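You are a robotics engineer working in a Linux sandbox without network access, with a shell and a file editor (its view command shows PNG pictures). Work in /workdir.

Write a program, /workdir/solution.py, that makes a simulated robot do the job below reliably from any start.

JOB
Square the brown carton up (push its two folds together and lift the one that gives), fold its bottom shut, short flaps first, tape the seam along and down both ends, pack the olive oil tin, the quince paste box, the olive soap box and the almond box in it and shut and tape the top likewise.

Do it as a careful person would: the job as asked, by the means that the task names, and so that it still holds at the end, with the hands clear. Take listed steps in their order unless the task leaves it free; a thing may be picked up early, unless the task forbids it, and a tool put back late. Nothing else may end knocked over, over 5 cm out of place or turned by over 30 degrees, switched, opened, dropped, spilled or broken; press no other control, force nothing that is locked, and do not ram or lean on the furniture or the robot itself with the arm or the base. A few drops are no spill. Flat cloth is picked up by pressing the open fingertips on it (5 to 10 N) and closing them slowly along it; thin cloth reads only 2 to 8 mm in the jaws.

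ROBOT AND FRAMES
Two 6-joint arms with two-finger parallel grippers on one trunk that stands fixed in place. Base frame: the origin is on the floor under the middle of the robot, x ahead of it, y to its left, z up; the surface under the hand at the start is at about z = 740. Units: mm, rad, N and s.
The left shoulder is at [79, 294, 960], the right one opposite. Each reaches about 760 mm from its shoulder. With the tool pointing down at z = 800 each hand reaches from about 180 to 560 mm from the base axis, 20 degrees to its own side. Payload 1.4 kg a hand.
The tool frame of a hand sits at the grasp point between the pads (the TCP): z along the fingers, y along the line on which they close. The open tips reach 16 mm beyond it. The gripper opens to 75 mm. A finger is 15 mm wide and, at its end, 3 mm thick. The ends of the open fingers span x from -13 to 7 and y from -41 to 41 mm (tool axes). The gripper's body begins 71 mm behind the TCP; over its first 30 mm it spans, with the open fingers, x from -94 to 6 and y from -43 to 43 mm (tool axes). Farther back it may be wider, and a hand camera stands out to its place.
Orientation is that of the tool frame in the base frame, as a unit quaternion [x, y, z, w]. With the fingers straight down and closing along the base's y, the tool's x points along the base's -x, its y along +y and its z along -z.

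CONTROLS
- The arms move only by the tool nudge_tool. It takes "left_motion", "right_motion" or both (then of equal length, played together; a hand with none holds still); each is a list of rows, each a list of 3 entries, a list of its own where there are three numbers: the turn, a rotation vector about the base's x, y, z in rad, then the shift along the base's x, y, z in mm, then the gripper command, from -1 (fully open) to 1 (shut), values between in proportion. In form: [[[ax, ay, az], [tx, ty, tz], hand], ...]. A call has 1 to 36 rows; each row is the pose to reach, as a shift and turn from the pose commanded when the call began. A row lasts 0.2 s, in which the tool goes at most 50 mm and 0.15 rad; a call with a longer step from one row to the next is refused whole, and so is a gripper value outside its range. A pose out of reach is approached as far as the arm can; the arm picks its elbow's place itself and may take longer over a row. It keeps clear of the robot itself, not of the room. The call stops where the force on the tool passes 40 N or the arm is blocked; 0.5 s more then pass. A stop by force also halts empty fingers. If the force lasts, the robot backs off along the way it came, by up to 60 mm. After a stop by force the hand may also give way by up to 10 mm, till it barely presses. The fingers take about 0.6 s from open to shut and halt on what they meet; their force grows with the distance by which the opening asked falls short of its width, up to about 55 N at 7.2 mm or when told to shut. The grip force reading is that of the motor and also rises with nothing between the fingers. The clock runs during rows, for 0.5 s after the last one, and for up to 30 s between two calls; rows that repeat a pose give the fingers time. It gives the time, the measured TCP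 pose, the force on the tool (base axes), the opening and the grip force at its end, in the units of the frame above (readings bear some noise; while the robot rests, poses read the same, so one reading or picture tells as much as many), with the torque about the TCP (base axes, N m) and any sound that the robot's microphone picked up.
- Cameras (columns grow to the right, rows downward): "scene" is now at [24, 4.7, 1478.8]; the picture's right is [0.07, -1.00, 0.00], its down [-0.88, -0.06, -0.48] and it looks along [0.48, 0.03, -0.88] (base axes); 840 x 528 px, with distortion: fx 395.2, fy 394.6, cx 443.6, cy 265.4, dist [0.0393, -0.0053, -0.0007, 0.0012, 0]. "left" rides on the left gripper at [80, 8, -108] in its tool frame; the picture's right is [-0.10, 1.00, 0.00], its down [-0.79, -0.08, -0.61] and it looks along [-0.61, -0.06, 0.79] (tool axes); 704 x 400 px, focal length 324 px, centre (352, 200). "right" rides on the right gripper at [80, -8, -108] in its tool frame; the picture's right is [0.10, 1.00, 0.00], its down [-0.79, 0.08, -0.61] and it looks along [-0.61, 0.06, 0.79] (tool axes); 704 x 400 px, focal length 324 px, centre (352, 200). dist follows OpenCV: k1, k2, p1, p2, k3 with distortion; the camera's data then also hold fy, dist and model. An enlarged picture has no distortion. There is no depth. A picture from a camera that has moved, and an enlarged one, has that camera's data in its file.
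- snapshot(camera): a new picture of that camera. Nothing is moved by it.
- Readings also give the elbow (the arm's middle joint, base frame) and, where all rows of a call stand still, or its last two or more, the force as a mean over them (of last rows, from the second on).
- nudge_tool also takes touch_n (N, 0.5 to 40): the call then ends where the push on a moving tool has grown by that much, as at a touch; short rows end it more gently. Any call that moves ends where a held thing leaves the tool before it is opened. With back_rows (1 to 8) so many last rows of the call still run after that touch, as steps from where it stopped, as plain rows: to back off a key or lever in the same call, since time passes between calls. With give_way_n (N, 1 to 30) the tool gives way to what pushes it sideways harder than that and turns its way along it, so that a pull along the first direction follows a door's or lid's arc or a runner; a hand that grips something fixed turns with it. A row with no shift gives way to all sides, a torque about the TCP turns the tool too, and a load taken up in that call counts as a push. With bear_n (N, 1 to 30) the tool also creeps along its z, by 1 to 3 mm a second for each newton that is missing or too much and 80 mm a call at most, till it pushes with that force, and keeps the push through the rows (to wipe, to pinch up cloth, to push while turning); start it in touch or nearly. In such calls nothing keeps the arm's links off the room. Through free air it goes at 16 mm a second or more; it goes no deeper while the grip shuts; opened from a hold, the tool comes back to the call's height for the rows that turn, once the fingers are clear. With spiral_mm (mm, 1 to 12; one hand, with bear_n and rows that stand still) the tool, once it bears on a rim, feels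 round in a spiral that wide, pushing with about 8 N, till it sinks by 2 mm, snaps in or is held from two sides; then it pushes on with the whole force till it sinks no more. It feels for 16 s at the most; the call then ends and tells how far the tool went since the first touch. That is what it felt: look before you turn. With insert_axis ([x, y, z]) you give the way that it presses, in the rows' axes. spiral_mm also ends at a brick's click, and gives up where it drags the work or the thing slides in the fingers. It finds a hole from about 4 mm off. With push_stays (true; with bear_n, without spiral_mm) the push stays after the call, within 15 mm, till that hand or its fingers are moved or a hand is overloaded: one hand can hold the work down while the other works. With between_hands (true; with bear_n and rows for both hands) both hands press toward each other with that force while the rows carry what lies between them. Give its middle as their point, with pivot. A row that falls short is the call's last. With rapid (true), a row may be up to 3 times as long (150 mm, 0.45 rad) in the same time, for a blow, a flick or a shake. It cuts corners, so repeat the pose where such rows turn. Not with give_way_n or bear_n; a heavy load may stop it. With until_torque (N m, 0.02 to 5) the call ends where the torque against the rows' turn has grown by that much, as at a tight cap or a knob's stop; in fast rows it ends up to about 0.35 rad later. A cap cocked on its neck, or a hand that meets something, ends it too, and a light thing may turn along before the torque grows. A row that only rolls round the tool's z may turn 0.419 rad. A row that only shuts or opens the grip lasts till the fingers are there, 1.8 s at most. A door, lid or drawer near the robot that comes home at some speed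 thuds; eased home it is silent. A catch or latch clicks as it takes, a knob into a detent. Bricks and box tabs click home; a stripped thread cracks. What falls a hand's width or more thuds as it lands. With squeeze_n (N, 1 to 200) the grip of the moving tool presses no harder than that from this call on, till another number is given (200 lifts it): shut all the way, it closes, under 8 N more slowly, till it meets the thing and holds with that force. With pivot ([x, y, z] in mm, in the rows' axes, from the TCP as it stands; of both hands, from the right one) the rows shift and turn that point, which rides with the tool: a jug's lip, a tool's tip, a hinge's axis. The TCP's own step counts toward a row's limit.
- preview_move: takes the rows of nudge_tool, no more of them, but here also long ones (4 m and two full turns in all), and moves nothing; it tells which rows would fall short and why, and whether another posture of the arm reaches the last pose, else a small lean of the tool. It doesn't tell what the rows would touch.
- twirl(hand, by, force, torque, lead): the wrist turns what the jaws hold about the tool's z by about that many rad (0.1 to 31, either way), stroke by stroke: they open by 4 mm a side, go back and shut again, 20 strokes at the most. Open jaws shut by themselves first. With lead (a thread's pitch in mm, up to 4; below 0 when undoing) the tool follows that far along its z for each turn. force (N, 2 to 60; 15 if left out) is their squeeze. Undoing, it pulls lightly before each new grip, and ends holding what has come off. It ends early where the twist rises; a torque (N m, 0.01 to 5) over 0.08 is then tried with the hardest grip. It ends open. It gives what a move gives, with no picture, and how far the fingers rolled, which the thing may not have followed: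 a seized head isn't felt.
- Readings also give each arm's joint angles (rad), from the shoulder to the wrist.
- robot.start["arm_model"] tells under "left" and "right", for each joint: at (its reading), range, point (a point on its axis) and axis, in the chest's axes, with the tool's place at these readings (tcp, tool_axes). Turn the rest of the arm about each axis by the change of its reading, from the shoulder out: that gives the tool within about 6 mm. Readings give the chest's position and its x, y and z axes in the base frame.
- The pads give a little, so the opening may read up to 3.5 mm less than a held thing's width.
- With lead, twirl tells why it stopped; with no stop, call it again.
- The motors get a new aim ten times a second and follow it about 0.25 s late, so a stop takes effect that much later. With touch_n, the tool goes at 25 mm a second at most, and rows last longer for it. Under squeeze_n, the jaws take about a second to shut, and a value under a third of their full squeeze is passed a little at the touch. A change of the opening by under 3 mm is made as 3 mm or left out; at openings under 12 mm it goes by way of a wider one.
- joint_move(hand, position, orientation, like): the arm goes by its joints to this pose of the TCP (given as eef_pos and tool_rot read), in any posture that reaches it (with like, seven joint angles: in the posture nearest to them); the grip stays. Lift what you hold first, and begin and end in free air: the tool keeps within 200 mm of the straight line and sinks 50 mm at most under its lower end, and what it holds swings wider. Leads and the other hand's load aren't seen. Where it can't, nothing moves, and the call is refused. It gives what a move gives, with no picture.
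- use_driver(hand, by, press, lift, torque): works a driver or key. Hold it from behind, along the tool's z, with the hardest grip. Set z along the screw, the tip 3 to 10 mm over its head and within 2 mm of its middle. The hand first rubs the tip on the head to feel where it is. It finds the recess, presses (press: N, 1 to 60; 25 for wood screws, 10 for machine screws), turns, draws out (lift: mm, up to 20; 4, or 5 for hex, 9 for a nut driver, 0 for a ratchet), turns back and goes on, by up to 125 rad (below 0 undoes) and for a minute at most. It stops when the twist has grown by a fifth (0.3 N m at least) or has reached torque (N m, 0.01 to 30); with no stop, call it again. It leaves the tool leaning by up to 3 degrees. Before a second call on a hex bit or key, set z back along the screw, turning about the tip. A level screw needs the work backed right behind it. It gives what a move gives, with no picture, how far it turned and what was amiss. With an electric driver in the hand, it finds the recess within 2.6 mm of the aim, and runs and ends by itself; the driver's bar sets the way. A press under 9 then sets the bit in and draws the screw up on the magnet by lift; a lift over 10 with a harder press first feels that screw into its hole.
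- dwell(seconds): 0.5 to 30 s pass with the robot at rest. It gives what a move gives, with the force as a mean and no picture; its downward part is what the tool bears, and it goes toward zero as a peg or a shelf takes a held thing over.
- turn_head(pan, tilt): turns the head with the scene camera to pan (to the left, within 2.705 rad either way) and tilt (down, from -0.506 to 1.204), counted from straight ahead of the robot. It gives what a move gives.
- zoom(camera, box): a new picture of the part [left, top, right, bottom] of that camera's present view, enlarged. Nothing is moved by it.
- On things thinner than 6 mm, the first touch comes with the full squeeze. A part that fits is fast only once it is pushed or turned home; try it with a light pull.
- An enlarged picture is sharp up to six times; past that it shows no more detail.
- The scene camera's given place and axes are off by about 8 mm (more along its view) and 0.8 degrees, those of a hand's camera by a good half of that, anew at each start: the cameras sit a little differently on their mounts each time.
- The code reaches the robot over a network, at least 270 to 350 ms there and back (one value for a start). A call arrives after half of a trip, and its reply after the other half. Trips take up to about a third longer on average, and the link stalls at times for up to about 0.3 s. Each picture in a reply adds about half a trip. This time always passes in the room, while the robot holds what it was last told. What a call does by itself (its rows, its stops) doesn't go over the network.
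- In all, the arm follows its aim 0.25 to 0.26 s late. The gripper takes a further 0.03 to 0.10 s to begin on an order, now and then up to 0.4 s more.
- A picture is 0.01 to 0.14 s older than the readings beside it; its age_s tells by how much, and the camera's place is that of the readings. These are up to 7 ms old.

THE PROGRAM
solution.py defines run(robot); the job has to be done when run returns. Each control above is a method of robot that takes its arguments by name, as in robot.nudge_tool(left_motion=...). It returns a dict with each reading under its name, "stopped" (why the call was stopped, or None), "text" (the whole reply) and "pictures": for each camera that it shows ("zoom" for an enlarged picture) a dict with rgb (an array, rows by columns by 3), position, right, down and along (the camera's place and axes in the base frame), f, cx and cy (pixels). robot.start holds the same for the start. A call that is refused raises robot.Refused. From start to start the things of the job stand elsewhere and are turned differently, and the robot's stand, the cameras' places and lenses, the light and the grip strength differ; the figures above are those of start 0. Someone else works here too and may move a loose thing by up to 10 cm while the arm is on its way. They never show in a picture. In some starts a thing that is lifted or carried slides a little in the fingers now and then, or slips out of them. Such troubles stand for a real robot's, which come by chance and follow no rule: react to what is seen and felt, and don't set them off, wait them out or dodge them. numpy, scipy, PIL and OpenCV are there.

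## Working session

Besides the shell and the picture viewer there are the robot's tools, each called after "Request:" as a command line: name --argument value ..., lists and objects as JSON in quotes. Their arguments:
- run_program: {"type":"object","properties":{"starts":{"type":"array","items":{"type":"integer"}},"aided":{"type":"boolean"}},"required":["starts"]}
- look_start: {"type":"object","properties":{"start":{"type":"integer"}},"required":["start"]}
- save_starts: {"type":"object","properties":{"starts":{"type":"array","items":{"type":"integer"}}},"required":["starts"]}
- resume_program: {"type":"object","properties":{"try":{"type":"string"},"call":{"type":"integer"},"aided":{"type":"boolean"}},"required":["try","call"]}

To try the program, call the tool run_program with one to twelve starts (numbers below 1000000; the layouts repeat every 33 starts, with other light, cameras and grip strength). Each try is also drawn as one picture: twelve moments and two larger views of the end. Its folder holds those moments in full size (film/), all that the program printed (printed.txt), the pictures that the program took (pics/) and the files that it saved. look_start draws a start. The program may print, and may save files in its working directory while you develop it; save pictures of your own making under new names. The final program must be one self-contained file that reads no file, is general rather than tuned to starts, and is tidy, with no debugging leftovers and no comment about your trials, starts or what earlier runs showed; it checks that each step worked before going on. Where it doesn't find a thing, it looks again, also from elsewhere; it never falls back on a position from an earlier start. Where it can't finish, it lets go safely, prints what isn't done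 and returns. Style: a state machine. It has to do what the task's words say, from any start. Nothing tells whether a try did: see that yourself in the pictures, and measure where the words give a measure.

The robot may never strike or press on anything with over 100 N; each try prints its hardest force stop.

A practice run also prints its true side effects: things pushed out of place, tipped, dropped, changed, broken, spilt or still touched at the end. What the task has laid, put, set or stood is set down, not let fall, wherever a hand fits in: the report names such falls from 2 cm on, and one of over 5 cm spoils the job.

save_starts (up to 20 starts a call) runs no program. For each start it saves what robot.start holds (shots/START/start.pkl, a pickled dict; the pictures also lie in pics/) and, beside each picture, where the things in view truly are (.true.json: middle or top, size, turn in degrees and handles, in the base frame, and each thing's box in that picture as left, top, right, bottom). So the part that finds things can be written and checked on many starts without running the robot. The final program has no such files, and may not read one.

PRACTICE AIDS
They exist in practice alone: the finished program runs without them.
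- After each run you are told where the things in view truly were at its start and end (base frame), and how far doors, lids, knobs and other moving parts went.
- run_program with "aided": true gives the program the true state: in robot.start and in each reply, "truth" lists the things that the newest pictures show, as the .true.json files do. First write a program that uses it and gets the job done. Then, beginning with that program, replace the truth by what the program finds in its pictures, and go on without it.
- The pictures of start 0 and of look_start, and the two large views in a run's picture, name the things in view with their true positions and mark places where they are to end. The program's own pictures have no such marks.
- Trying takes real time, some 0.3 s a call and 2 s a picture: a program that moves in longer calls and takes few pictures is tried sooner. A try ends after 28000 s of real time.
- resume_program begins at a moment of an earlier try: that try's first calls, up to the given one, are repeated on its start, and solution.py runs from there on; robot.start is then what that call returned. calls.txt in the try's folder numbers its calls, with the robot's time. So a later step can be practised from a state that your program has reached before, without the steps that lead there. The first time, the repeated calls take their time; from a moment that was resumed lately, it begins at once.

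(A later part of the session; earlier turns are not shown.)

```bash
cd /workdir; cat src/f_moves.py
```

```text
# ---------------------------------------------------------------------------------------------- moving the goods

GRIP_DEPTH = 17.0
GRIP_TILT = 7.0
GOODS_SQUEEZE = 20


def grasp_pose(place, z):
    """The left hand with its fingertips at a height, closing across the place's x axis."""
    point = place.at(0, 0, z)
    heading = outward('left', point)
    return tips_at(point, upright('left', point, aim(heading + wrap(place.yaw - heading, 180), GRIP_TILT), spare=3))


def take(arms, good, place):
    """Takes a good from above, beginning over it, and lifts it."""
    z = TABLE + good.height - GRIP_DEPTH
    arms.move({'left': grasp_pose(place, z + 32)}, speed=100, hold=1)
    arms.move({'left': grasp_pose(place, z).moved(arms.lag('left'))}, speed=60, hold=1)
    arms.grip({'left': SHUT}, hold=5, squeeze=GOODS_SQUEEZE)
    check_held(arms, good)
    arms.move({'left': grasp_pose(place, z + 62)}, speed=100, hold=1)
    check_held(arms, good)


def check_held(arms, good):
    if abs(arms.gap('left') - good.width + 1) > 5:
        raise Trouble(f'the {good.name} is not between the fingers')


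def put_down(arms, good, place):
    z = TABLE + good.height - GRIP_DEPTH
    arms.travel({'left': grasp_pose(place, z + 62)}, lambda points: TABLE + good.height + 40, speed=150)
    check_held(arms, good)
    lag = arms.lag('left')
    arms.move({'left': [grasp_pose(place, z + rise).moved(lag) for rise in (10, -10)]}, speed=60, hold=1)
    arms.move({'left': grasp_pose(place, z).moved(lag * (1, 1, 0)).opened(OPEN)}, hold=3, squeeze_n=200)
    arms.move({'left': grasp_pose(place, z + 70)}, speed=100)


def drag_pose(hand, point):
    """The shut hand with its fingertips at a point. The left one has its camera to the side, to reach far."""
    R = aim(outward(hand, point), 0) @ rot_z(70 if hand == 'left' else 0)
    return tips_at(point, upright(hand, point, R, 25, 12), SHUT)


def drag(arms, tracks, force):
    """Presses the fingertips on a thing, beginning over it, and draws each hand along its track of points."""
    def poses(index, up=0.0, firm=0.0, pull=0.0):
        result = {}
        for hand, track in tracks.items():
            point, way = track[index] + Z * up, track[index] - track[index - 1]
            load = force * (pull * way / max(norm(way), 1) - firm * Z)
            result[hand] = loaded(hand, drag_pose(hand, point), (load, point))
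        return result

    arms.move(poses(0, 18), speed=100, hold=1)
    arms.move({hand: [poses(0, -3)[hand].moved(arms.lag(hand)), poses(0, 0, 1)[hand]] for hand in tracks}, speed=60, hold=1)
    ends = {hand: arms.pose(hand).tips + track[-1] - track[0] for hand, track in tracks.items()}
    path = [poses(index, 0, 1, 0.4) for index in range(1, len(next(iter(tracks.values()))))]
    arms.move({hand: [step[hand] for step in path] for hand in tracks}, speed=70, hold=1)
    for _ in range(2):
        short = {hand: (end - arms.pose(hand).tips) * (1, 1, 0) for hand, end in ends.items()}
        if max(map(norm, short.values())) > 5:
            arms.move({hand: arms.told[hand].moved(np.clip(short[hand], -25, 25)) for hand in tracks}, speed=50, hold=1)
    arms.move({hand: [poses(-1, up)[hand] for up in (0, 75)] for hand in tracks}, speed=100)


# Each good goes into the near (-1) or the far (1) row of the carton, onto a floor of this height.
STOWAGE = {TIN: (-1, 747), QUINCE: (1, 747), SOAP: (-1, 747 + TIN.height), ALMOND: (1, 747 + QUINCE.height)}


def stow_pose(good, carton, x, y, floor, lean=0.0):
    point = carton.at(x, y, floor + good.height - GRIP_DEPTH)
    R = carton.R @ rot_y(-lean) @ aim(-90, GRIP_TILT)
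    return tips_at(point, R if lean else upright('left', point, R))


def stow(arms, good, carton):
    """Brings the held good over the flaps and sets it down inside the carton."""
    row, floor = STOWAGE[good]
    x, lean = (42, 16.6) if row > 0 else (-35, -11)

    def pose(x, z, y=-24, lean=0.0):
        return stow_pose(good, carton, x, y, z, lean)

    start = carton.local(arms.told['left'].tips)
    arms.travel({'left': pose(np.clip(start[0], -100, 20), 930, max(start[1], 230))}, lambda points: TABLE + 80)
    arms.move({'left': [pose(0, 935, 100), pose(0, 935, -10)]}, speed=120, hold=1)
    check_held(arms, good)
    arms.move({'left': [pose(0, 880, -10), pose(0, 845, -15)]}, speed=100, hold=1)
    lag = arms.lag('left')
    down = [pose(10 * row, 830, lean=lean / 2), pose(x, max(802, floor + 22), lean=lean)]
    arms.move({'left': [p.moved(lag) for p in down]}, speed=60, hold=1)
    down = [pose(x, floor + 8, lean=lean), pose(x - 2 * row, floor - 8, lean=lean)]
    arms.move({'left': [p.moved(lag) for p in down]}, speed=40, hold=1)
    arms.move({'left': pose(x - 4 * row, floor + 4, lean=lean).opened(good.width + 9)}, hold=3, squeeze_n=200)
    arms.move({'left': [pose(x - 8 * row, floor + 30, lean=lean * 0.9), pose(10 * row, max(floor + 50, 835), lean=lean / 3),
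                        pose(0, 870, -10), pose(0, 925, -10), pose(0, 925, 200)]}, speed=100)


# ---------------------------------------------------------------------------------------------- opening the carton

def fold_poses(carton, z):
    """The shut hands just outside the two folds of the flat carton; `carton` is its lower long wall."""
    return {'left': tips_at(carton.at(0, 125, z), aim(carton.yaw, 0, -40), SHUT),
            'right': tips_at(carton.at(0, -275, z), aim(carton.yaw, 0), SHUT)}


def square_up(arms, carton, over):
    """Pushes the folds together, lifts the right one and bends it past square, so that it stays open."""
    left = carton.R @ Y
    arms.move(fold_poses(carton, TABLE + 20), speed=100, hold=1)
    down = fold_poses(carton, TABLE)
    lags = {hand: arms.lag(hand) for hand in SIDE}
    arms.move({hand: loaded(hand, pose, (-3 * Z, pose.tips)).moved(lags[hand]) for hand, pose in down.items()},
              speed=50, hold=1)
    folds = {hand: np.append(down[hand].tips[:2], arms.pose(hand).tips[2]) - 14 * SIDE[hand] * left for hand in SIDE}

    def brace(force, lean=-40):
        return pressing('left', folds['left'], aim(carton.yaw, 0, lean), -force * left - 3 * Z)

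    def push(force, rise=0.0, up=0.0):
        return pressing('right', folds['right'] + Z * rise, down['right'].R, force * left + up * Z)

    arms.move({'left': brace(3), 'right': push(3, up=-1)}, speed=40, hold=1)
    arms.move({'left': brace(24), 'right': push(24)}, speed=60, hold=1)
    hinge = carton.at(0, carton.local(arms.pose('right').tips)[1] + 144, TABLE + 4)
    arms.move({'right': push(24, 35, 2)}, speed=30, hold=1)

    def bend(angle, firm=1, off=0):
        R = aim(carton.yaw, ramp(angle, [30, 100], [0, 31.5]), -ramp(angle, [60, 120], [0, 28.6]))
        out, on = Z * sin(angle) - left * cos(angle), Z * cos(angle) + left * sin(angle)
        point = hinge + out * 152 + R[:, 2] * ramp(angle, [20, 90], [10, 16]) - R[:, 1] * (8 + off)
        force = on * ramp(angle, [90, 115], [1.5, 2.5]) - out * ramp(angle, [20, 50, 90, 115, 140], [10, 5, 3, 5, 3])
        return pressing('right', point, R, force * firm)

    arms.move({'left': brace(10), 'right': bend(22)}, speed=60)
    arms.move({'left': brace(5), 'right': [bend(angle) for angle in (30, 40, 50)]}, speed=60)
    arms.move({'left': brace(2, -63), 'right': [bend(angle) for angle in (60, 70, 80, 90)]}, speed=80)
    arms.move({'right': [bend(angle) for angle in (100, 110, 122)]}, speed=80)
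    arms.move({'left': [arms.told['left'].moved(left * out + Z * up) for out, up in ((8, 25), (30, 60), (170, 100))]})
    arms.move({'right': [bend(angle) for angle in np.linspace(122, over, 5)]}, speed=60, hold=2)
    arms.move({'right': [bend(angle, 0) for angle in np.linspace(over, 70, 7)[1:]] + [bend(70, 0, 30)]}, speed=80)


def end_flap_poses(carton, opening, back, up):
    """The hands before the short flaps at the near end of the lying carton."""
    skew = 64 * cos(opening) / sin(opening)
    return {hand: tips_at(carton.at(-96 - back, 111.5 * side - skew, TABLE + 64 + up), aim(carton.yaw, 70), 45)
            for hand, side in SIDE.items()}


def stand_up(arms, carton, opening, goal):
    """Takes the lying carton by its near short flaps and tips it onto its far end."""
    arms.move({hand: [end_flap_poses(carton, opening, back, up)[hand] for back, up in ((38, 65), (28, 15), (0, 0))]
               for hand in SIDE}, speed=100, hold=1)
    arms.grip(dict.fromkeys(SIDE, SHUT), squeeze=8)
    check_pinched(arms, SIDE)
    first, last = carton.shifted(116, 0), goal.shifted(-90, -5)

    def pose(hand, tipped, tilt, lift=-2.0):
        edge = first.toward(last, min(tipped / 55, 1))
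        point = edge.at(0, 0, TABLE + lift) + edge.R @ rot_y(tipped) @ vec(-215, 111.5 * SIDE[hand], 68)
        return tips_at(point, aim(edge.yaw, tilt))

    arms.move({hand: [pose(hand, tipped, 70 - tipped, ramp(tipped, [0, 10, 45, 55], [5, 15, 15, -2]))
                      for tipped in np.linspace(0, 55, 8)] for hand in SIDE}, speed=100, turn=23, hold=1)
    for hand in SIDE:
        arms.move({hand: [arms.told[hand].opened(20)] * 3 + [pose(hand, 55, 52), pose(hand, 55, 52).opened(SHUT)]}, hold=4)
    arms.move({hand: [pose(hand, tipped, 107 - tipped) for tipped in np.linspace(55, 90, 5)] for hand in SIDE},
              speed=80, hold=1)
    arms.grip(dict.fromkeys(SIDE, 45))
    arms.move({hand: [Pose(arms.told[hand].p + goal.R @ shift, aim(goal.yaw, tilt))
                      for shift, tilt in (((-25, 0, 70), 32), ((-40, 70 * side, 75), 40))] for hand, side in SIDE.items()},
              speed=80)


def check_pinched(arms, hands):
    if not all(1.2 < arms.gap(hand) < 9 for hand in hands):
        raise Trouble('the fingers missed a flap')


# ---------------------------------------------------------------------------------------------- moving the carton

def clamp_pose(hand, carton, x, z, gap=0.0, force=0.0, lift=0.0, back=0.0, tilt=52):
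    """The shut hand at its end wall of the carton, or a gap off it and drawn back."""
    side, k = SIDE[hand], ramp(carton.yaw, [15, 53], [0, 1])
    if hand == 'left':
        R, away = aim(-80 - 40 * k, tilt + (60 - tilt) * k), vec(0, 0.2, 0.7)
    else:
        R, away = aim(55 - 25 * k - 0.15 * k * back, 60, 17 * k - 0.1 * k * back), vec(-0.8 * k, 0.2 * k - 0.2, 0.8 - 0.35 * k)
    R = carton.R @ R
    pose = Pose(carton.at(*(vec(x, side * (HALF_LONG + gap), z) + away * back)) - R @ (-6, 0, TIP), R, SHUT)
    return loaded(hand, pose, (carton.R @ (0, -side * force, lift), pose.tips))


class Clamp:
    """Holds the carton between the fingertips of both hands, by its end walls."""

    def __init__(self, arms, z, x=0.0, lever=0.0, tilt=52, force=6.5):
        self.arms, self.z, self.x, self.tilt, self.force = arms, z, {'left': x - lever, 'right': x}, tilt, force
        self.lags = dict.fromkeys(SIDE, np.zeros(3))

    def pose(self, hand, carton, up=0.0, **options):
        return clamp_pose(hand, carton, self.x[hand], self.z + up, tilt=self.tilt, **options).moved(self.lags[hand])

    def hover(self, carton):
        return {hand: self.pose(hand, carton, gap=25, back=90) for hand in SIDE}

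    def close(self, carton):
        self.arms.move({hand: [self.pose(hand, carton, gap=18, back=15), self.pose(hand, carton, gap=10)]
                        for hand in SIDE}, speed=100, hold=1)
        self.lags = {hand: self.arms.lag(hand) for hand in SIDE}
        self.arms.move({hand: [self.pose(hand, carton), self.pose(hand, carton, force=self.force)] for hand in SIDE},
                       speed=60, hold=1)
        self.check()

    def tips(self):
        return [pose.p + pose.R @ (-6, 0, TIP) for pose in map(self.arms.pose, SIDE)]

    def check(self):
        left, right = self.tips()
        if not 190 < norm(left - right) < 260:
            raise Trouble('the carton is not between the hands')

    def felt(self):
        left, right = self.tips()
        return np.append((left + right)[:2] / 2, bearing(left - right))

    def open(self, carton, up=0.0):
        self.arms.move({hand: [self.pose(hand, carton, up), self.pose(hand, carton, up, gap=20),
                               self.pose(hand, carton, up, gap=25, back=90)] for hand in SIDE}, speed=80)

    def slide(self, start, goal, up, lift):
        """Moves the carton, and makes up for what the soft arms fall short by."""
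        self.close(start)
        first, lead, done = self.felt(), np.zeros(3), 0.0

        def pose(hand, share):
            carton = start.toward(goal, share)
            twist = -carton.R @ X * SIDE[hand] * HALF_LONG * np.radians(lead[2])
            return self.pose(hand, carton, up, force=self.force, lift=lift).moved(np.append(lead[:2], 0) + twist)

        for share in (0.35, 0.7, 1, 1, 1):
            self.arms.move({hand: [pose(hand, s) for s in np.linspace(done, share, 3)] for hand in SIDE},
                           speed=60, turn=17, hold=1)
            self.check()
            short, done = first + (np.array(goal) - start) * share - self.felt(), share
            if share == 1 and norm(short[:2]) < 4 and abs(short[2]) < 1.5:
                break
            lead = np.clip(lead + short * (0.8, 0.8, 1.2), (-35, -35, -17), (35, 35, 17))
        if up:
            self.arms.move({hand: self.pose(hand, goal, -4, force=self.force) for hand in SIDE}, speed=60, hold=1)
        self.open(goal)

    def tumble(self, start, goal, high, end):
        """Lifts the carton by its near side, so that it swings over between the fingertips, and sets it down."""
        self.close(start)
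        self.arms.move({hand: [self.pose(hand, start.toward(goal, share), (high - self.z) * share, force=self.force, lift=0.5)
                               for share in (0.25, 0.5, 0.75, 1)] for hand in SIDE}, speed=60, turn=23, hold=2)
        self.check()
        self.arms.move({hand: self.pose(hand, goal, end - 8 - self.z, force=self.force) for hand in SIDE}, speed=50, hold=1)
        self.open(goal, end - self.z)


# ---------------------------------------------------------------------------------------------- folding

class Top:
    """Poses over the upper end of the standing carton, in its axes and from the height of its long hinges."""

    def __init__(self, carton, z):
        self.carton, self.z = carton, z

    def at(self, x, y, z):
        return self.carton.at(x, y, self.z + z)

    def press(self, hand, point, R, force=(0, 0, 0), gap=SHUT):
        return pressing(hand, self.at(*point), self.carton.R @ R, self.carton.R @ force, gap)

    @staticmethod
    def on_flap(hinge, inward, angle, radius, off=0.0):
        """A point on a flap's outer face, or off it, and the direction out of that face."""
        out = Z * sin(angle) - inward * cos(angle)
        return hinge + (Z * cos(angle) + inward * sin(angle)) * radius + out * (4 + off), out

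    def short_flap(self, hand, angle, force=0.0, off=0.0, radius=None):
        inward = -Y * SIDE[hand]
        point, out = self.on_flap(-112 * inward - 3.5 * Z, inward, angle, radius or ramp(angle, [90, 150], [56, 46]), off)
        heading = -90 if hand == 'left' else ramp(angle, [0, 90], [55, 65])
        return self.press(hand, point, aim(heading, ramp(angle, [0, 45, 90, 150], [52, 43, 32, 18])), -out * force)

    def pinch(self, angle, gap, down=0.0, brace=0.0, back=0.0):
        """The left hand with the far flap between its fingers."""
        point, _ = self.on_flap(vec(77, 85 + back, 0), -X, angle, 34, -4)
        return self.press('left', point, rot_y(-angle) @ aim(-90, 76), (-brace, -0.08 * down, -down), gap)

    def prod(self, y, z, force=0.0):
        """The right hand over the right short flap."""
        return self.press('right', (-20, y, z), aim(80, 55), -Z * force)

    def near_flap(self, angle, force=0.0, off=0.0, y=55, radius=48, down=0.0):
        point, out = self.on_flap(vec(-77, y, 0), X, angle, radius, off)
        return self.press('right', point, aim(0, ramp(angle, [0, 90], [55, 48])), -out * force - Z * down)

    def astride(self, z=4.0, down=13.0, brace=0.0, y=75):
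        """The left hand with a finger on each long flap."""
        return self.press('left', (0, y, z), aim(-90, 45), (0, -brace, -down), OPEN)

    def beside_seam(self, z=4.0, down=13.0, brace=0.0, x=24, y=10, heading=-146, tilt=60):
        """The shut left hand on the far flap, out of the tape gun's way."""
        return self.press('left', (x, y, z), aim(heading, tilt), (0, -brace, -down))


def fold_short(arms, top, limits):
    """Folds the short flaps in, beyond shut, so that they stay down."""
    def pose(hand, angle, firm):
        angle = min(angle, limits[hand])
        return top.short_flap(hand, angle, firm * ramp(angle, [0, 15, 50, 90, 150], [0, 6, 5, 4, 6]))

    most = max(limits.values())
    arms.move({hand: [pose(hand, angle, 1) for angle in np.linspace(0, most, 12)] for hand in SIDE}, speed=80, hold=15)
    arms.move({hand: [pose(hand, angle, 0) for angle in np.linspace(most, 90, 4)] + [top.short_flap(hand, 70, 0, 70, 30)]
               for hand in SIDE}, speed=100)


def fold_long(arms, top):
    """Rolls the far flap down with the left hand and pushes the near one over with the right, creasing both."""
    arms.move({'left': top.pinch(0, 50), 'right': top.prod(-62, 20)}, speed=80, hold=1)
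    arms.grip({'left': SHUT}, hold=4, squeeze=40)
    check_pinched(arms, ['left'])
    arms.move({'left': top.pinch(0, SHUT, 7), 'right': top.prod(-62, -12, 2)}, speed=80, hold=1)
    arms.move({'left': [top.pinch(angle, SHUT, 7) for angle in np.linspace(12, 84, 7)] + [top.pinch(84, SHUT, 8)]},
              speed=80, turn=29, hold=1)
    arms.move({'right': [top.prod(-70, 60), top.near_flap(0, 0, 0, -60, 140), top.near_flap(0, 0, 50, -20, 130),
                         top.near_flap(0, 0, 35, 20, 70), top.near_flap(0, 0, 25)]}, hold=1)
    stages = ((0, 0, 0), (5, 4, 3), (10, 8, 7), (15, 12, 10), (20, 15, 10), (35, 11, 7), (50, 8, 5), (65, 6, 3))
    arms.move({'left': [top.pinch(84, SHUT, 8, brace) for _, _, brace in stages],
               'right': [top.near_flap(angle, force) for angle, force, _ in stages]}, speed=60, hold=10)
    arms.move({'left': [top.pinch(angle, SHUT, down) for angle, down in ((84, 6), (60, 4), (46, 1))],
               'right': top.near_flap(65, down=6)}, speed=100, hold=1)
    arms.move({'left': top.pinch(46, 30)}, hold=3, squeeze_n=200)
    arms.move({'left': top.pinch(46, 30, back=60), 'right': top.near_flap(90, y=40, down=10)}, hold=8)
    arms.move({'right': [top.near_flap(90), top.near_flap(60, off=5), top.near_flap(45, off=55)]}, speed=100)


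# ---------------------------------------------------------------------------------------------- taping

GUN_GRIP, GUN_GRIP_AXES = vec(180, 38, 6), rot_y(-15) @ rot_z(180)
GUN_WEIGHT, GUN_MIDDLE = 4.3, vec(130, 45, 0)


class TapeGun:
    """The tape gun in the right hand."""

    def __init__(self, arms):
        self.arms, self.grip = arms, GUN_GRIP

    def pose(self, roller, G, force=np.zeros(3), carried=1.0):
        pose = Pose(roller + G @ self.grip, G @ GUN_GRIP_AXES)
        return loaded('right', pose, (force, roller), (Z * GUN_WEIGHT * carried, roller + G @ GUN_MIDDLE))

    def felt(self):
        """The roller's place and the gun's axes by the arm's readings."""
        pose = self.arms.pose('right')
        G = pose.R @ GUN_GRIP_AXES.T
        return pose.p - G @ self.grip, G

    def correct(self, roller):
        """Takes in where the roller truly is."""
        felt, G = self.felt()
        self.grip = self.grip - G.T @ (roller - felt)

    def at_handle(self, place, up=0.0):
        """The hand at the handle of the lying gun, askew by as much as the wrist needs."""
        roller, G = lying_gun(place)
        for skew in range(35):
            pose = Pose(roller + G @ self.grip, rot_z(skew) @ G @ GUN_GRIP_AXES)
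            if min(margin('right', pose.moved(Z * z)) for z in (0, 100)) > 3:
                break
        return pose.moved(Z * up)

    def lying(self, place, up, carried=1.0):
        pose = self.at_handle(place, up)
        return loaded('right', pose, (Z * GUN_WEIGHT * carried, pose.p + lying_gun(place)[1] @ (GUN_MIDDLE - self.grip)))

    def take(self, place):
        self.arms.move({'right': self.at_handle(place, 30)}, speed=100, hold=1)
        self.arms.move({'right': self.at_handle(place).moved(self.arms.lag('right'))}, speed=60, hold=1)
        self.arms.grip({'right': SHUT}, hold=4)
        self.check()
        self.arms.move({'right': self.lying(place, 100)}, speed=100, hold=1)
        self.check()

    def check(self):
        if not 17 < self.arms.gap('right') < 32:
            raise Trouble('the tape gun is not between the fingers')

    def lay(self, place):
        self.arms.move({'right': [self.lying(place, 10), self.lying(place, -6, 0)]}, speed=80, hold=1)
        self.arms.grip({'right': OPEN})
        self.arms.move({'right': self.at_handle(place, 110)}, speed=100)
        self.grip = GUN_GRIP

    def over(self, top, y, z, slope, push=0.0, up=0.0):
        """The roller in the plane of the seam, and the handle at a slope."""
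        G = top.carton.R @ rot_x(slope) @ np.roll(np.eye(3), 1, 0)
        return self.pose(top.at(-2, y, z + 1.5), G, top.carton.R @ vec(0, push, up))

    def hover(self, top):
        return self.over(top, -150, 30, 86)

    def tape(self, top):
        """Rolls the tape up the right end, along the seam and down the left end, and cuts it."""
        arms = self.arms

        def at(*values):
            return self.over(top, *values)

        def roller_y():
            return top.carton.local(self.felt()[0])[1]

        arms.move({'right': [at(-152, -50, 88), at(-145, -58, 88)]}, speed=80, hold=1)
        arms.move({'right': at(-128, -62, 88)}, speed=60)
        arms.move({'right': at(-126, -62, 88, 6), 'left': top.astride(brace=6)}, speed=60, hold=1)
        wall = roller_y()
        arms.move({'right': at(-126, -22, 88, 6, 2.5)}, speed=50, hold=1)
        for z in (10, 18, 26):
            arms.move({'right': [at(-126, z - 18, 86, 3, 2.5), at(-126, z, 84, 2.5, 2)], 'left': top.astride(brace=3)},
                      speed=50, hold=1)
            if roller_y() > wall + 14:
                break
        arms.move({'right': [at(-108, z + 6, 82, 2), at(-102, 12, 80, 1.5, -8)]}, speed=60, hold=1)
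        arms.move({'right': at(-50, 12, 79, 2, -8)}, speed=50, hold=1)
        arms.move({'right': at(-50, 12, 79, 2, -11),
                   'left': [top.astride(down=0), top.astride(40, 0, y=100), top.beside_seam(45, 0, 0, 90, 70, -140),
                            top.beside_seam(45, 0, 0, 100, 30, -148, 62)]}, speed=120, hold=1)
        arms.move({'right': [at(10, 12, 60, 2, -11), at(70, 12, 46, 2, -11)]}, speed=50, hold=1)
        arms.move({'left': [top.beside_seam(35, 0, x=40), top.beside_seam(10, 0), top.beside_seam()]}, speed=100, hold=1)
        arms.move({'right': [at(95, 14, 40, 2, -7), at(106, 14, 38, 2, -5), at(120, 8, 36, 2, -3)]}, speed=50, hold=1)
        arms.move({'right': [at(130, -15, 36, 0, -2), at(129, -20, 36, -5, -2)],
                   'left': [top.beside_seam(), top.beside_seam(brace=-3)]}, speed=50, hold=1)
        arms.move({'right': [at(129, -45, 36, -5, -2), at(129, -64, 41, -5, -2)]}, speed=50, hold=1)
        for slope in (48, 56, 64):
            arms.move({'right': at(129, -64, slope, -5)}, speed=50, hold=1)
            if 'snap' in arms.reply['text']:
                break
        arms.move({'right': at(150, -60, slope), 'left': top.beside_seam()}, speed=50, hold=1)
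        arms.move({'left': [top.beside_seam(down=0), top.beside_seam(50, 0, x=90)]}, speed=100)
        arms.move({'right': [at(165, 40, 70), at(100, 100, 80), at(-100, 100, 85)]}, speed=120)
```

```bash
cd /workdir; cat src/g_job.py; cat src/z_dev.py; cat dv lg sh mk
```

```text
# ---------------------------------------------------------------------------------------------- the job

class End(NamedTuple):
    """An end of the carton while it is up, and how the carton is handled then."""
    name: str
    hinge: float
    short_limits: dict
    folding: Place
    taping: Place
    clamp: float
    up: float
    lift: float
    lever: float


BOTTOM = End('bottom', 916.5, {'left': 152, 'right': 152}, Place(470, -80, 6), Place(430, -72, 53), 885, 12, 1.0, 0)
TOP = End('top', 843.0, {'left': 152, 'right': 108}, Place(474, -80, 4), Place(452, -72, 52), 805, 0, 0.3, 35)
TUMBLING = Place(460, -40, 10)
FLAPS_UP, SHORT_IN, LONG_IN, TAPED = (0, 0, 0, 0), (0, 0, 90, 90), (47, 47, 90, 90), (90, 90, 90, 90)


class Job:
    """The state machine. Each state looks, checks what was done before, acts, and names the next state."""

    VISITS = {'clear': 20, 'fetch': 9, 'pack': 30, 'turn_over': 8}

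    def __init__(self, robot):
        self.arms, self.eyes = Arms(robot), Eyes(robot)
        self.gun = TapeGun(self.arms)
        self.corner = self.work = self.parking = self.gun_place = self.gun_home = self.carton = None
        self.card, self.goods, self.shape = [], {}, [FLAT]
        self.end, self.opening = BOTTOM, 0.0

    def run(self):
        state, visits = 'survey', {}
        while state:
            key = state, self.end.name
            visits[key] = visits.get(key, 0) + 1
            if visits[key] > self.VISITS.get(state, 6):
                print(f'Not done: the job stopped at "{state}".')
                return
            try:
                state = self.step(state)
            except Trouble as trouble:
                print(f'{state}: {trouble}')
                self.let_go()
        print('Done.')

    def step(self, state):
        return getattr(self, state)()

    # ---- moving about

    def height(self, points):
        """How high a hand must keep at these points on its way."""
        heights = np.full(len(points), TABLE + 65)
        if self.carton:
            corners, local = np.concatenate(self.shape), self.carton.local(points)
            over = np.all((local > corners.min(0) - 15) & (local < corners.max(0) + 15), axis=1, where=(True, True, False))
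            heights[over] = max(corners[:, 2].max() + 15, TABLE + 65)
        return heights

    def go(self, goals, **options):
        self.arms.travel(goals, self.height, **options)

    def rest(self, *hands):
        goals = {hand: REST[hand] for hand in hands or SIDE if norm(self.arms.told[hand].p - REST[hand].p) > 1}
        if goals:
            self.go(goals)
        for hand in goals:
            self.arms.anchor(hand)

    def let_go(self):
        """Takes the load off, opens the fingers and draws the hands back."""
        arms = self.arms
        slack = {hand: arms.pose(hand).opened(min(arms.gap(hand) + 25, OPEN)) for hand in SIDE}
        with suppress(Trouble):
            arms.move(slack, hold=3, squeeze_n=200)
            arms.move({hand: pose.moved(45 * Z - 30 * pose.R[:, 2]) for hand, pose in slack.items()}, speed=80)
        with suppress(Trouble):
            self.rest()

    def approach(self, goals, solids, **options):
        """Takes the hands to a thing. Tells whether it is still where it was seen."""
        self.go(goals, **options)
        view = self.eyes.close_up(np.concatenate(solids))
        inner = cv2.erode(view.mask(solids), disc(12 * view.mm(solids[0][0])))
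        return np.sum(inner * view.table) < 0.08 * inner.sum()

    # ---- looking

    def solids(self, but=None):
        things = {good: placed(place, [good.solid()]) for good, place in self.goods.items()}
        things['card'] = self.card
        if self.carton:
            things['carton'] = placed(self.carton, self.shape)
        if self.gun_place:
            things['gun'] = gun_solids(self.gun_place)
        return [solid for thing, solids in things.items() if thing != but for solid in solids]

    def hidden(self, view, but=None):
        """Where in a view a thing can't be: on another one, or off the table."""
        near, left = self.corner
        bench = block((near - 90, left - 1350, TABLE), (near + 600, left + 40, TABLE + 50))
        return np.maximum(1 - view.mask([bench]), view.mask(self.solids(but), 3 * view.mm(bench[0])))

    def search(self, name, finder, least, around=None):
        """Runs a finder on a close view round some solids, then on whole views with the head turned about."""
        views = [lambda: self.eyes.close_up(np.concatenate(around), 50)] if around else []
        for look in views + [lambda pan=pan: self.eyes.view(pan) for pan in (0.0, -0.45, 0.45)]:
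            grade, *found = finder(look())
            if grade > least:
                return found
        raise Trouble(f'the {name} is not to be seen')

    def see_flat(self):
        self.carton, = self.search('flat carton', lambda view: find_flat(view, self.hidden(view, 'carton')), 0.7,
                                   self.carton and placed(self.carton, [FLAT]))

    def see_gun(self):
        self.gun_place, = self.search('tape gun', lambda view: find_gun(view, self.hidden(view, 'gun')), 0.4,
                                      self.gun_place and gun_solids(self.gun_place))

    def see_good(self, good, view=None):
        def finder(view):
            return find_good(view, good, self.hidden(view, good))

        grade, place = finder(view) if view else (0, None)
        if grade < 0.55:
            last = good in self.goods and placed(self.goods[good], [good.solid()])
            place, = self.search(good.name, finder, 0.5, last)
        self.goods[good] = place

    def see_goods(self, goods):
        view = self.eyes.view()
        for good in sorted(goods, key=(ALMOND, TIN, QUINCE, SOAP).index):
            self.see_good(good, view)

    def see_carton(self, shape, values=(), steps=()):
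        """Finds the opened carton by the outline that shape(*values) gives it."""
        def finder(view):
            starts = [(self.carton.x + x, self.carton.y + y, self.carton.yaw + yaw, *values)
                      for x in range(-100, 101, 50) for y in range(-100, 101, 50) for yaw in (-30, 0, 30)]
            return fit_carton(view, self.hidden(view, 'carton'), shape, starts, steps)

        self.rest()
        self.carton, values = self.search('carton', finder, 0.6, placed(self.carton, shape(*values)))
        self.shape = shape(*values)
        return values

    def see_standing(self, flaps):
        self.see_carton(lambda: standing(self.end.hinge, flaps))
        return Top(self.carton, self.end.hinge)

    def see_roller(self):
        raise NotImplementedError

    # ---- steps that several states share

    def shift_good(self, shift):
        good, goal, carried = shift
        self.see_good(good)
        start = self.goods[good]
        if carried:
            if self.take_good(good):
                put_down(self.arms, good, goal)
                self.goods[good] = goal
        else:
            track = [start.toward(goal, share).at(0, 0, TABLE + good.height) for share in np.linspace(0, 1, 7)]
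            if self.approach({'left': drag_pose('left', track[0] + 60 * Z)}, placed(start, [good.solid()])):
                drag(self.arms, {'left': track}, 8)
                self.goods[good] = goal

    def take_good(self, good):
        place = self.goods[good]
        there = self.approach({'left': grasp_pose(place, TABLE + good.height + 65).opened(OPEN)}, placed(place, [good.solid()]))
        if there:
            take(self.arms, good, place)
        return there

    def brought(self, goal, mm=16, degrees=7):
        """Tells whether the standing carton is at a place, and moves it there if it is not."""
        if self.carton.near(goal, mm, degrees):
            return True
        end = self.end
        clamp = Clamp(self.arms, end.clamp, lever=end.lever * (goal.yaw - self.carton.yaw > 20))
        if self.approach(clamp.hover(self.carton), placed(self.carton, self.shape[:1])):
            clamp.slide(self.carton, goal, end.up, end.lift)
            self.carton = goal
        return False

    # ---- the states

    def survey(self):
        self.rest()
        self.eyes.calibrate()
        view = self.eyes.view()
        self.corner = find_table(view)
        self.see_flat()
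        self.card = find_card(view, view.mask(self.solids('card')))
        self.see_gun()
        self.gun_home = self.gun_place
        self.see_goods(GOODS)
        gun_side = np.concatenate(gun_solids(self.gun_place))[:, 1].max()
        self.work = Place(479, max(np.clip(self.corner[1] - 440, -105, -60), gun_side + 285), 0)
        self.parking = Parking(self.corner, self.work, flat_patch(self.carton), [])
        return 'clear'

    def clear(self):
        """Puts the goods aside."""
        self.rest()
        self.see_goods(self.goods)
        shift = self.parking.next_shift(self.goods)
        if shift is None:
            return 'fetch'
        self.shift_good(shift)
        return 'clear'

    def fetch(self):
        """Slides the flat carton between the hands."""
        self.rest()
        self.see_flat()
        start, goal = self.carton, self.work.shifted(0, -75)
        if start.near(goal, 18, 6):
            return 'square'
        far = min([780] + [corners[:, 0].min() - 6 for corners in self.card])
        route = flat_route(start, goal, far, np.concatenate(gun_solids(self.gun_place))[:, 1].max() + 15)
        across = rot_z(-(start.yaw + route[-1].yaw) / 2)[:2, 1] * 95
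        spots = {hand: across * side for hand, side in SIDE.items()}
        if left_reach(start.shifted(*spots['left'])) > 690:
            spots, route = {'right': (0, 0)}, [place._replace(yaw=start.yaw) for place in route[:5]]
        tracks = {hand: [place.at(*spot, TABLE + 10) for place in [start] + route] for hand, spot in spots.items()}
        if self.approach({hand: drag_pose(hand, track[0] + 70 * Z) for hand, track in tracks.items()}, placed(start, [FLAT])):
            drag(self.arms, tracks, 7)
            self.carton = route[-1]
        return 'fetch'

    def square(self):
        wall = self.carton.shifted(0, 75)
        if not self.approach(fold_poses(wall, TABLE + 75), placed(self.carton, [FLAT])):
            return 'fetch'
        square_up(self.arms, wall, 142)
        self.carton, self.shape = wall.shifted(0, 15), sleeve(80)
        return 'stand'

    def stand(self):
        self.opening, = self.see_carton(sleeve, [80], [8])
        if self.approach(end_flap_poses(self.carton, self.opening, 42, 110), placed(self.carton, self.shape)):
            stand_up(self.arms, self.carton, self.opening, BOTTOM.folding)
            self.carton, self.shape = BOTTOM.folding, standing(BOTTOM.hinge, FLAPS_UP)
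            return 'fold_short'
        return 'stand'

    def fold_short(self):
        top = self.see_standing(FLAPS_UP)
        if (self.end is BOTTOM or self.brought(self.end.folding)) and self.approach({hand: top.short_flap(hand, 0, off=30) for hand in SIDE},
                                                            placed(self.carton, self.shape[:1])):
            fold_short(self.arms, top, self.end.short_limits)
            return 'fold_long'
        return 'fold_short'

    def fold_long(self):
        top = self.see_standing(SHORT_IN)
        if self.approach({'left': top.pinch(0, 50, back=65), 'right': top.prod(-62, 45)},
                                                                   placed(self.carton, self.shape[:1])):
            fold_long(self.arms, top)
            return 'tape'
        return 'fold_long'

    def tape(self):
        top = self.see_standing(LONG_IN)
        if not self.brought(self.end.taping, 16, 5):
            return 'tape'
        self.see_gun()
        if not self.approach({'right': self.gun.at_handle(self.gun_place, 100).opened(OPEN)}, gun_solids(self.gun_place)[:1]):
            return 'tape'
        self.go({'left': top.astride(100, 0)})
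        self.arms.move({'left': [top.astride(50, 0), top.astride(8, 6), top.astride()]}, speed=80, hold=1)
        self.gun.take(self.gun_place)
        self.shape, self.gun_place = standing(self.end.hinge, TAPED), None
        self.go({'right': self.gun.over(top, -175, 50, 80)}, turn=29)
        self.arms.move({'right': self.gun.hover(top)}, hold=2)
        self.gun.correct(self.see_roller())
        self.gun.tape(top)
        return 'lay_gun'

    def lay_gun(self):
        self.go({'right': self.gun.lying(self.gun_home, 100)}, turn=29)
        self.gun.lay(self.gun_home)
        self.gun_place = self.gun_home
        return 'check_tape'

    def check_tape(self):
        self.see_standing(TAPED)
        self.see_gun()
        return 'turn_over' if self.end is BOTTOM else None

    def turn_over(self):
        self.see_standing(TAPED)
        if self.brought(TUMBLING, 30, 12):
            clamp = Clamp(self.arms, 863, -45, tilt=62, force=6)
            if self.approach(clamp.hover(self.carton), placed(self.carton, self.shape[:1])):
                goal = TUMBLING.shifted(-40, 0)
                clamp.tumble(self.carton, goal.shifted(45, 0), 924, 863)
                self.carton, self.shape = goal, ON_SIDE
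                return 'turn_upright'
        return 'turn_over'

    def turn_upright(self):
        self.see_carton(lambda: ON_SIDE)
        clamp = Clamp(self.arms, 795, -36, tilt=62, force=6)
        if not self.approach(clamp.hover(self.carton), placed(self.carton, self.shape)):
            return 'turn_upright'
        goal = Place(440, -10, 4)
        clamp.tumble(self.carton, goal.shifted(12, 0), 856, 830)
        self.end, self.carton, self.shape = TOP, goal, standing(TOP.hinge, FLAPS_UP)
        patch = Patch(*PACKING, HALF_WIDE, HALF_LONG + 5)
        self.parking = Parking(self.corner, None, patch, [patch])
        return 'pack'

    def pack(self):
        self.see_standing(FLAPS_UP)
        if not self.goods:
            return 'fold_short'
        if self.brought(PACKING, 16, 6):
            self.see_goods(self.goods)
            shift = self.parking.next_shift(self.goods)
            good = next(good for good in GOODS if good in self.goods)
            if shift:
                self.shift_good(shift)
            else:
                self.see_good(good)
                if self.take_good(good):
                    stow(self.arms, good, self.carton)
                    del self.goods[good]
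        return 'pack'


def run(robot):
    Job(robot).run()


import builtins, pickle, json, io, traceback
np.set_printoptions(suppress=True,precision=1,linewidth=200)
def print(*a):
    with open('log.txt','a') as f: builtins.print(*a,file=f)
class Spy:
    def __init__(s,robot): s._r=robot; s.start=robot.start; s.Refused=robot.Refused; s.n=0; s.truth={}; s.tag=''; s.t=0; s.job=None; s.all={}
    def __getattr__(s,name):
        f=getattr(s._r,name)
        def call(**k):
            s.n+=1; r=f(**k); s.t=r.get('t',s.t)
            if name in('snapshot','zoom'):
                tr=r.get('truth',[]); tr=tr if isinstance(tr,list) else tr.get('things',[])
                s.truth={t['name']:t for t in tr}; s.all.update(s.truth); j=s.job
                with open('shots.jsonl','a') as o: o.write(json.dumps(dict(n=s.n,tag=s.tag,end=j.end.name,mount=j.eyes.mount.tolist(),white=None if j.eyes.white is None else j.eyes.white.tolist(),truth=s.truth,carton=j.carton and list(map(float,j.carton)),poses={h:[j.arms.pose(h).p.tolist(),j.arms.pose(h).R.tolist()] for h in SIDE}))+'\n')
            elif name!='turn_head':
                ex=[l[:110] if 'reach' not in l else l[:260] for l in r['text'].split('\n') if l and not l.startswith(('stops so','t:','left_','right_','chest','head pan','left joints','right joints'))]
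                if ex: print('   >>',s.n,*ex)
            return r
        return call
class P_(pickle.Pickler):
    def persistent_id(s,o):
        if isinstance(o,Spy): return 'spy'
        if isinstance(o,type) and globals().get(o.__name__) is o and o.__module__==__name__: return o.__name__
        if o is BOTTOM: return 'BOTTOM'
        if o is TOP: return 'TOP'
def true_carton(T):
    f=T.get('brown carton')
    if not f: return None
    p=Place(*f['centre'][:2],wrap(f['yaw']+90)); z=f['centre'][2]
    if z<760: return p
    if f['tilt']<45: return p.shifted(0,0)._replace(yaw=wrap(p.yaw,180))
    return p._replace(yaw=wrap(p.yaw,180)).shifted(76.7 if z>840 else -76.7,0)
def flaps(T): return ' '.join(''.join(w[0] for w in n.split()[2:])+f"={t['now']:.0f}" for n,t in sorted(T.items()) if 'now' in t and 'carton' in n)
class Dev(Job):
    def step(s,state):
        spy=s.arms.robot; spy.tag=state
        with open(f'state_{spy.n}.pkl','wb') as f: P_(f).dump((state,s.__dict__,spy.all))
        print(f'[{spy.n} t{spy.t:.0f}]',state)
        if STOP and STOP==state+(':'+s.end.name)*(':' in STOP) and spy.n>RESUME[1]: s.rest(); s.eyes.close_up(np.concatenate(placed(s.carton,s.shape))); print('   ',true_carton(spy.truth),flaps(spy.truth)); return None
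        if s.resumed: state,s.resumed=s.resumed,None; return state
        return super().step(state)
    def search(s,name,finder,least,around=None):
        def f(v):
            r=finder(v); s.grade=r[0]
            if r[0]<=least: print('    low grade',name,round(r[0],2),r[1] and vec(*r[1]))
            return r
        return super().search(name,f,least,around)
    def cmp(s,name,est,tr,extra='',always=True,per=180):
        if tr is None: print('   ',name,vec(*est),'no truth'); return est
        e=vec(est.x-tr.x,est.y-tr.y,wrap(est.yaw-tr.yaw,per)); bad=norm(e[:2])>6 or abs(e[2])>5
        if always or bad: print('   ',name,vec(*tr).round(),'err',e,f'g{s.grade:.2f}',extra,'BAD'*bool(bad))
        return tr if FIX and (norm(e[:2])>10 or abs(e[2])>8) else est
    def see_flat(s):
        super().see_flat(); t=s.arms.robot.truth.get('brown carton')
        s.carton=s.cmp('flat',s.carton,t and Place(*t['centre'][:2],t['yaw']).shifted(75,0,90),per=360)
    def see_good(s,g,view=None):
        s.grade=0; super().see_good(g,view); t=s.arms.robot.truth.get(g.name)
        if t: s.goods[g]=s.cmp(g.name,s.goods[g],Place(*t['centre'][:2],t['yaw']),f"tilt{t['tilt']}",False)
    def see_carton(s,*a):
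        v=super().see_carton(*a); T=s.arms.robot.truth; s.carton=s.cmp('carton',s.carton,true_carton(T),f"{v if len(v) else ''} t{T.get('brown carton',{}).get('tilt')} {flaps(T)}"); return v
    def see_gun(s):
        super().see_gun(); t=s.arms.robot.truth.get('green tape gun')
        s.cmp('gun',s.gun_place.shifted(141,-51,-180),t and Place(*t['centre'][:2],t['yaw']),f"tilt{t and t['tilt']}")
    def shift_good(s,sh):
        print('    shift',sh.good.name,'carry' if sh.carried else 'drag',vec(*s.goods[sh.good]).round(),vec(*sh.goal).round()); super().shift_good(sh)
    def approach(s,*a,**k):
        r=super().approach(*a,**k)
        if not r: print('    moved!',s.arms.robot.n)
        return r
    def true_roller(s):
        r,G=s.gun.felt(); g=s.arms.robot.truth.get('green tape gun')
        if not g: return None
        psi=bearing(G[:,2])+90; t=rot_z(psi)@X; d=vec(*g['handles'][0])-g['centre']; al=bearing((d@t,d[2]))+8.7
        G2=rot(t,90-g['tilt'])@rot_z(psi-90)@rot_x(al)@np.roll(np.eye(3),1,0); true=vec(*g['centre'])-G2@vec(137,55,0)
        print('    roller off',(true-r)@s.carton.R,'slope',round(al),'tilt',g['tilt']); return true
    def see_roller(s):
        r,G=s.gun.felt(); s.eyes.close_up(r+np.concatenate([ROLL,ROLLER])@G.T); return s.true_roller()
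def run(robot):
    spy=Spy(robot)
    if RESUME[0]:
        class U(pickle.Unpickler):
            def persistent_load(s,k): return spy if k=='spy' else globals()[k]
        state,d,spy.all=U(open(f'{RESUME[0]}/state_{RESUME[1]}.pkl','rb')).load(); job=Dev.__new__(Dev); job.__dict__=d; job.resumed=state; spy.n=RESUME[1]
    else: job=Dev(spy); job.resumed=None
    spy.job=job
    try: job.run()
    except Exception: print(traceback.format_exc()[-900:])
#!/bin/bash
# dv [stop state] [run call]: builds the practice program
cd /workdir; r=""; [ -n "$2" ] && r=$(ls -d /workdir/runs/$2* | head -1)
cat src/{a_base,b_pic,c_find,d_eyes,e_plan,f_moves,g_job,z_dev}.py > solution.py
echo "STOP='$1'; RESUME=('$r',${3:-0}); FIX=${FIX:-1}" >> solution.py; python3 -m py_compile solution.py
#!/bin/bash
# lg [run prefix] [lines]
p=${1:-$(ls /workdir/runs | tail -1 | cut -c1-3)}; for d in /workdir/runs/$p*; do echo "== $(basename $d)"; cut -c1-${W:-200} $d/log.txt | tail -${2:-70}; done
#!/usr/bin/env python3
# sh run cols width call...   montage of the pictures of these calls (fN: film frame; run:call switches the run)
import sys,glob; sys.path.insert(0,'/workdir/dev')
from h import *
r=sys.argv[1]; ims=[]
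for c in sys.argv[4:]:
    if ':' in c: r,c=c.split(':')
    if c[0]=='f': fs=[(sorted(glob.glob(f'/workdir/runs/{r}*/film/*'))[int(c[1:])],c)]
    else:
        a,_,b=c.partition('-'); fs=[(s['file'],f"{s['run'][9:]} {s['n']} {s['tag']}") for s in shots(r) if int(a)<=s['n']<=int(b or a)]
    for f,t in fs:
        im=np.array(Image.open(f).convert('RGB')); w=int(sys.argv[3]); ims.append(label(cv2.resize(im,(w,im.shape[0]*w//im.shape[1]),interpolation=cv2.INTER_AREA),t))
save(ims,int(sys.argv[2]))
#!/bin/bash
# usage: mk parts...   builds solution.py from src
cd /workdir
( for f in "$@"; do cat src/$f.py; done ) > solution.py
python3 -m py_compile solution.py
```

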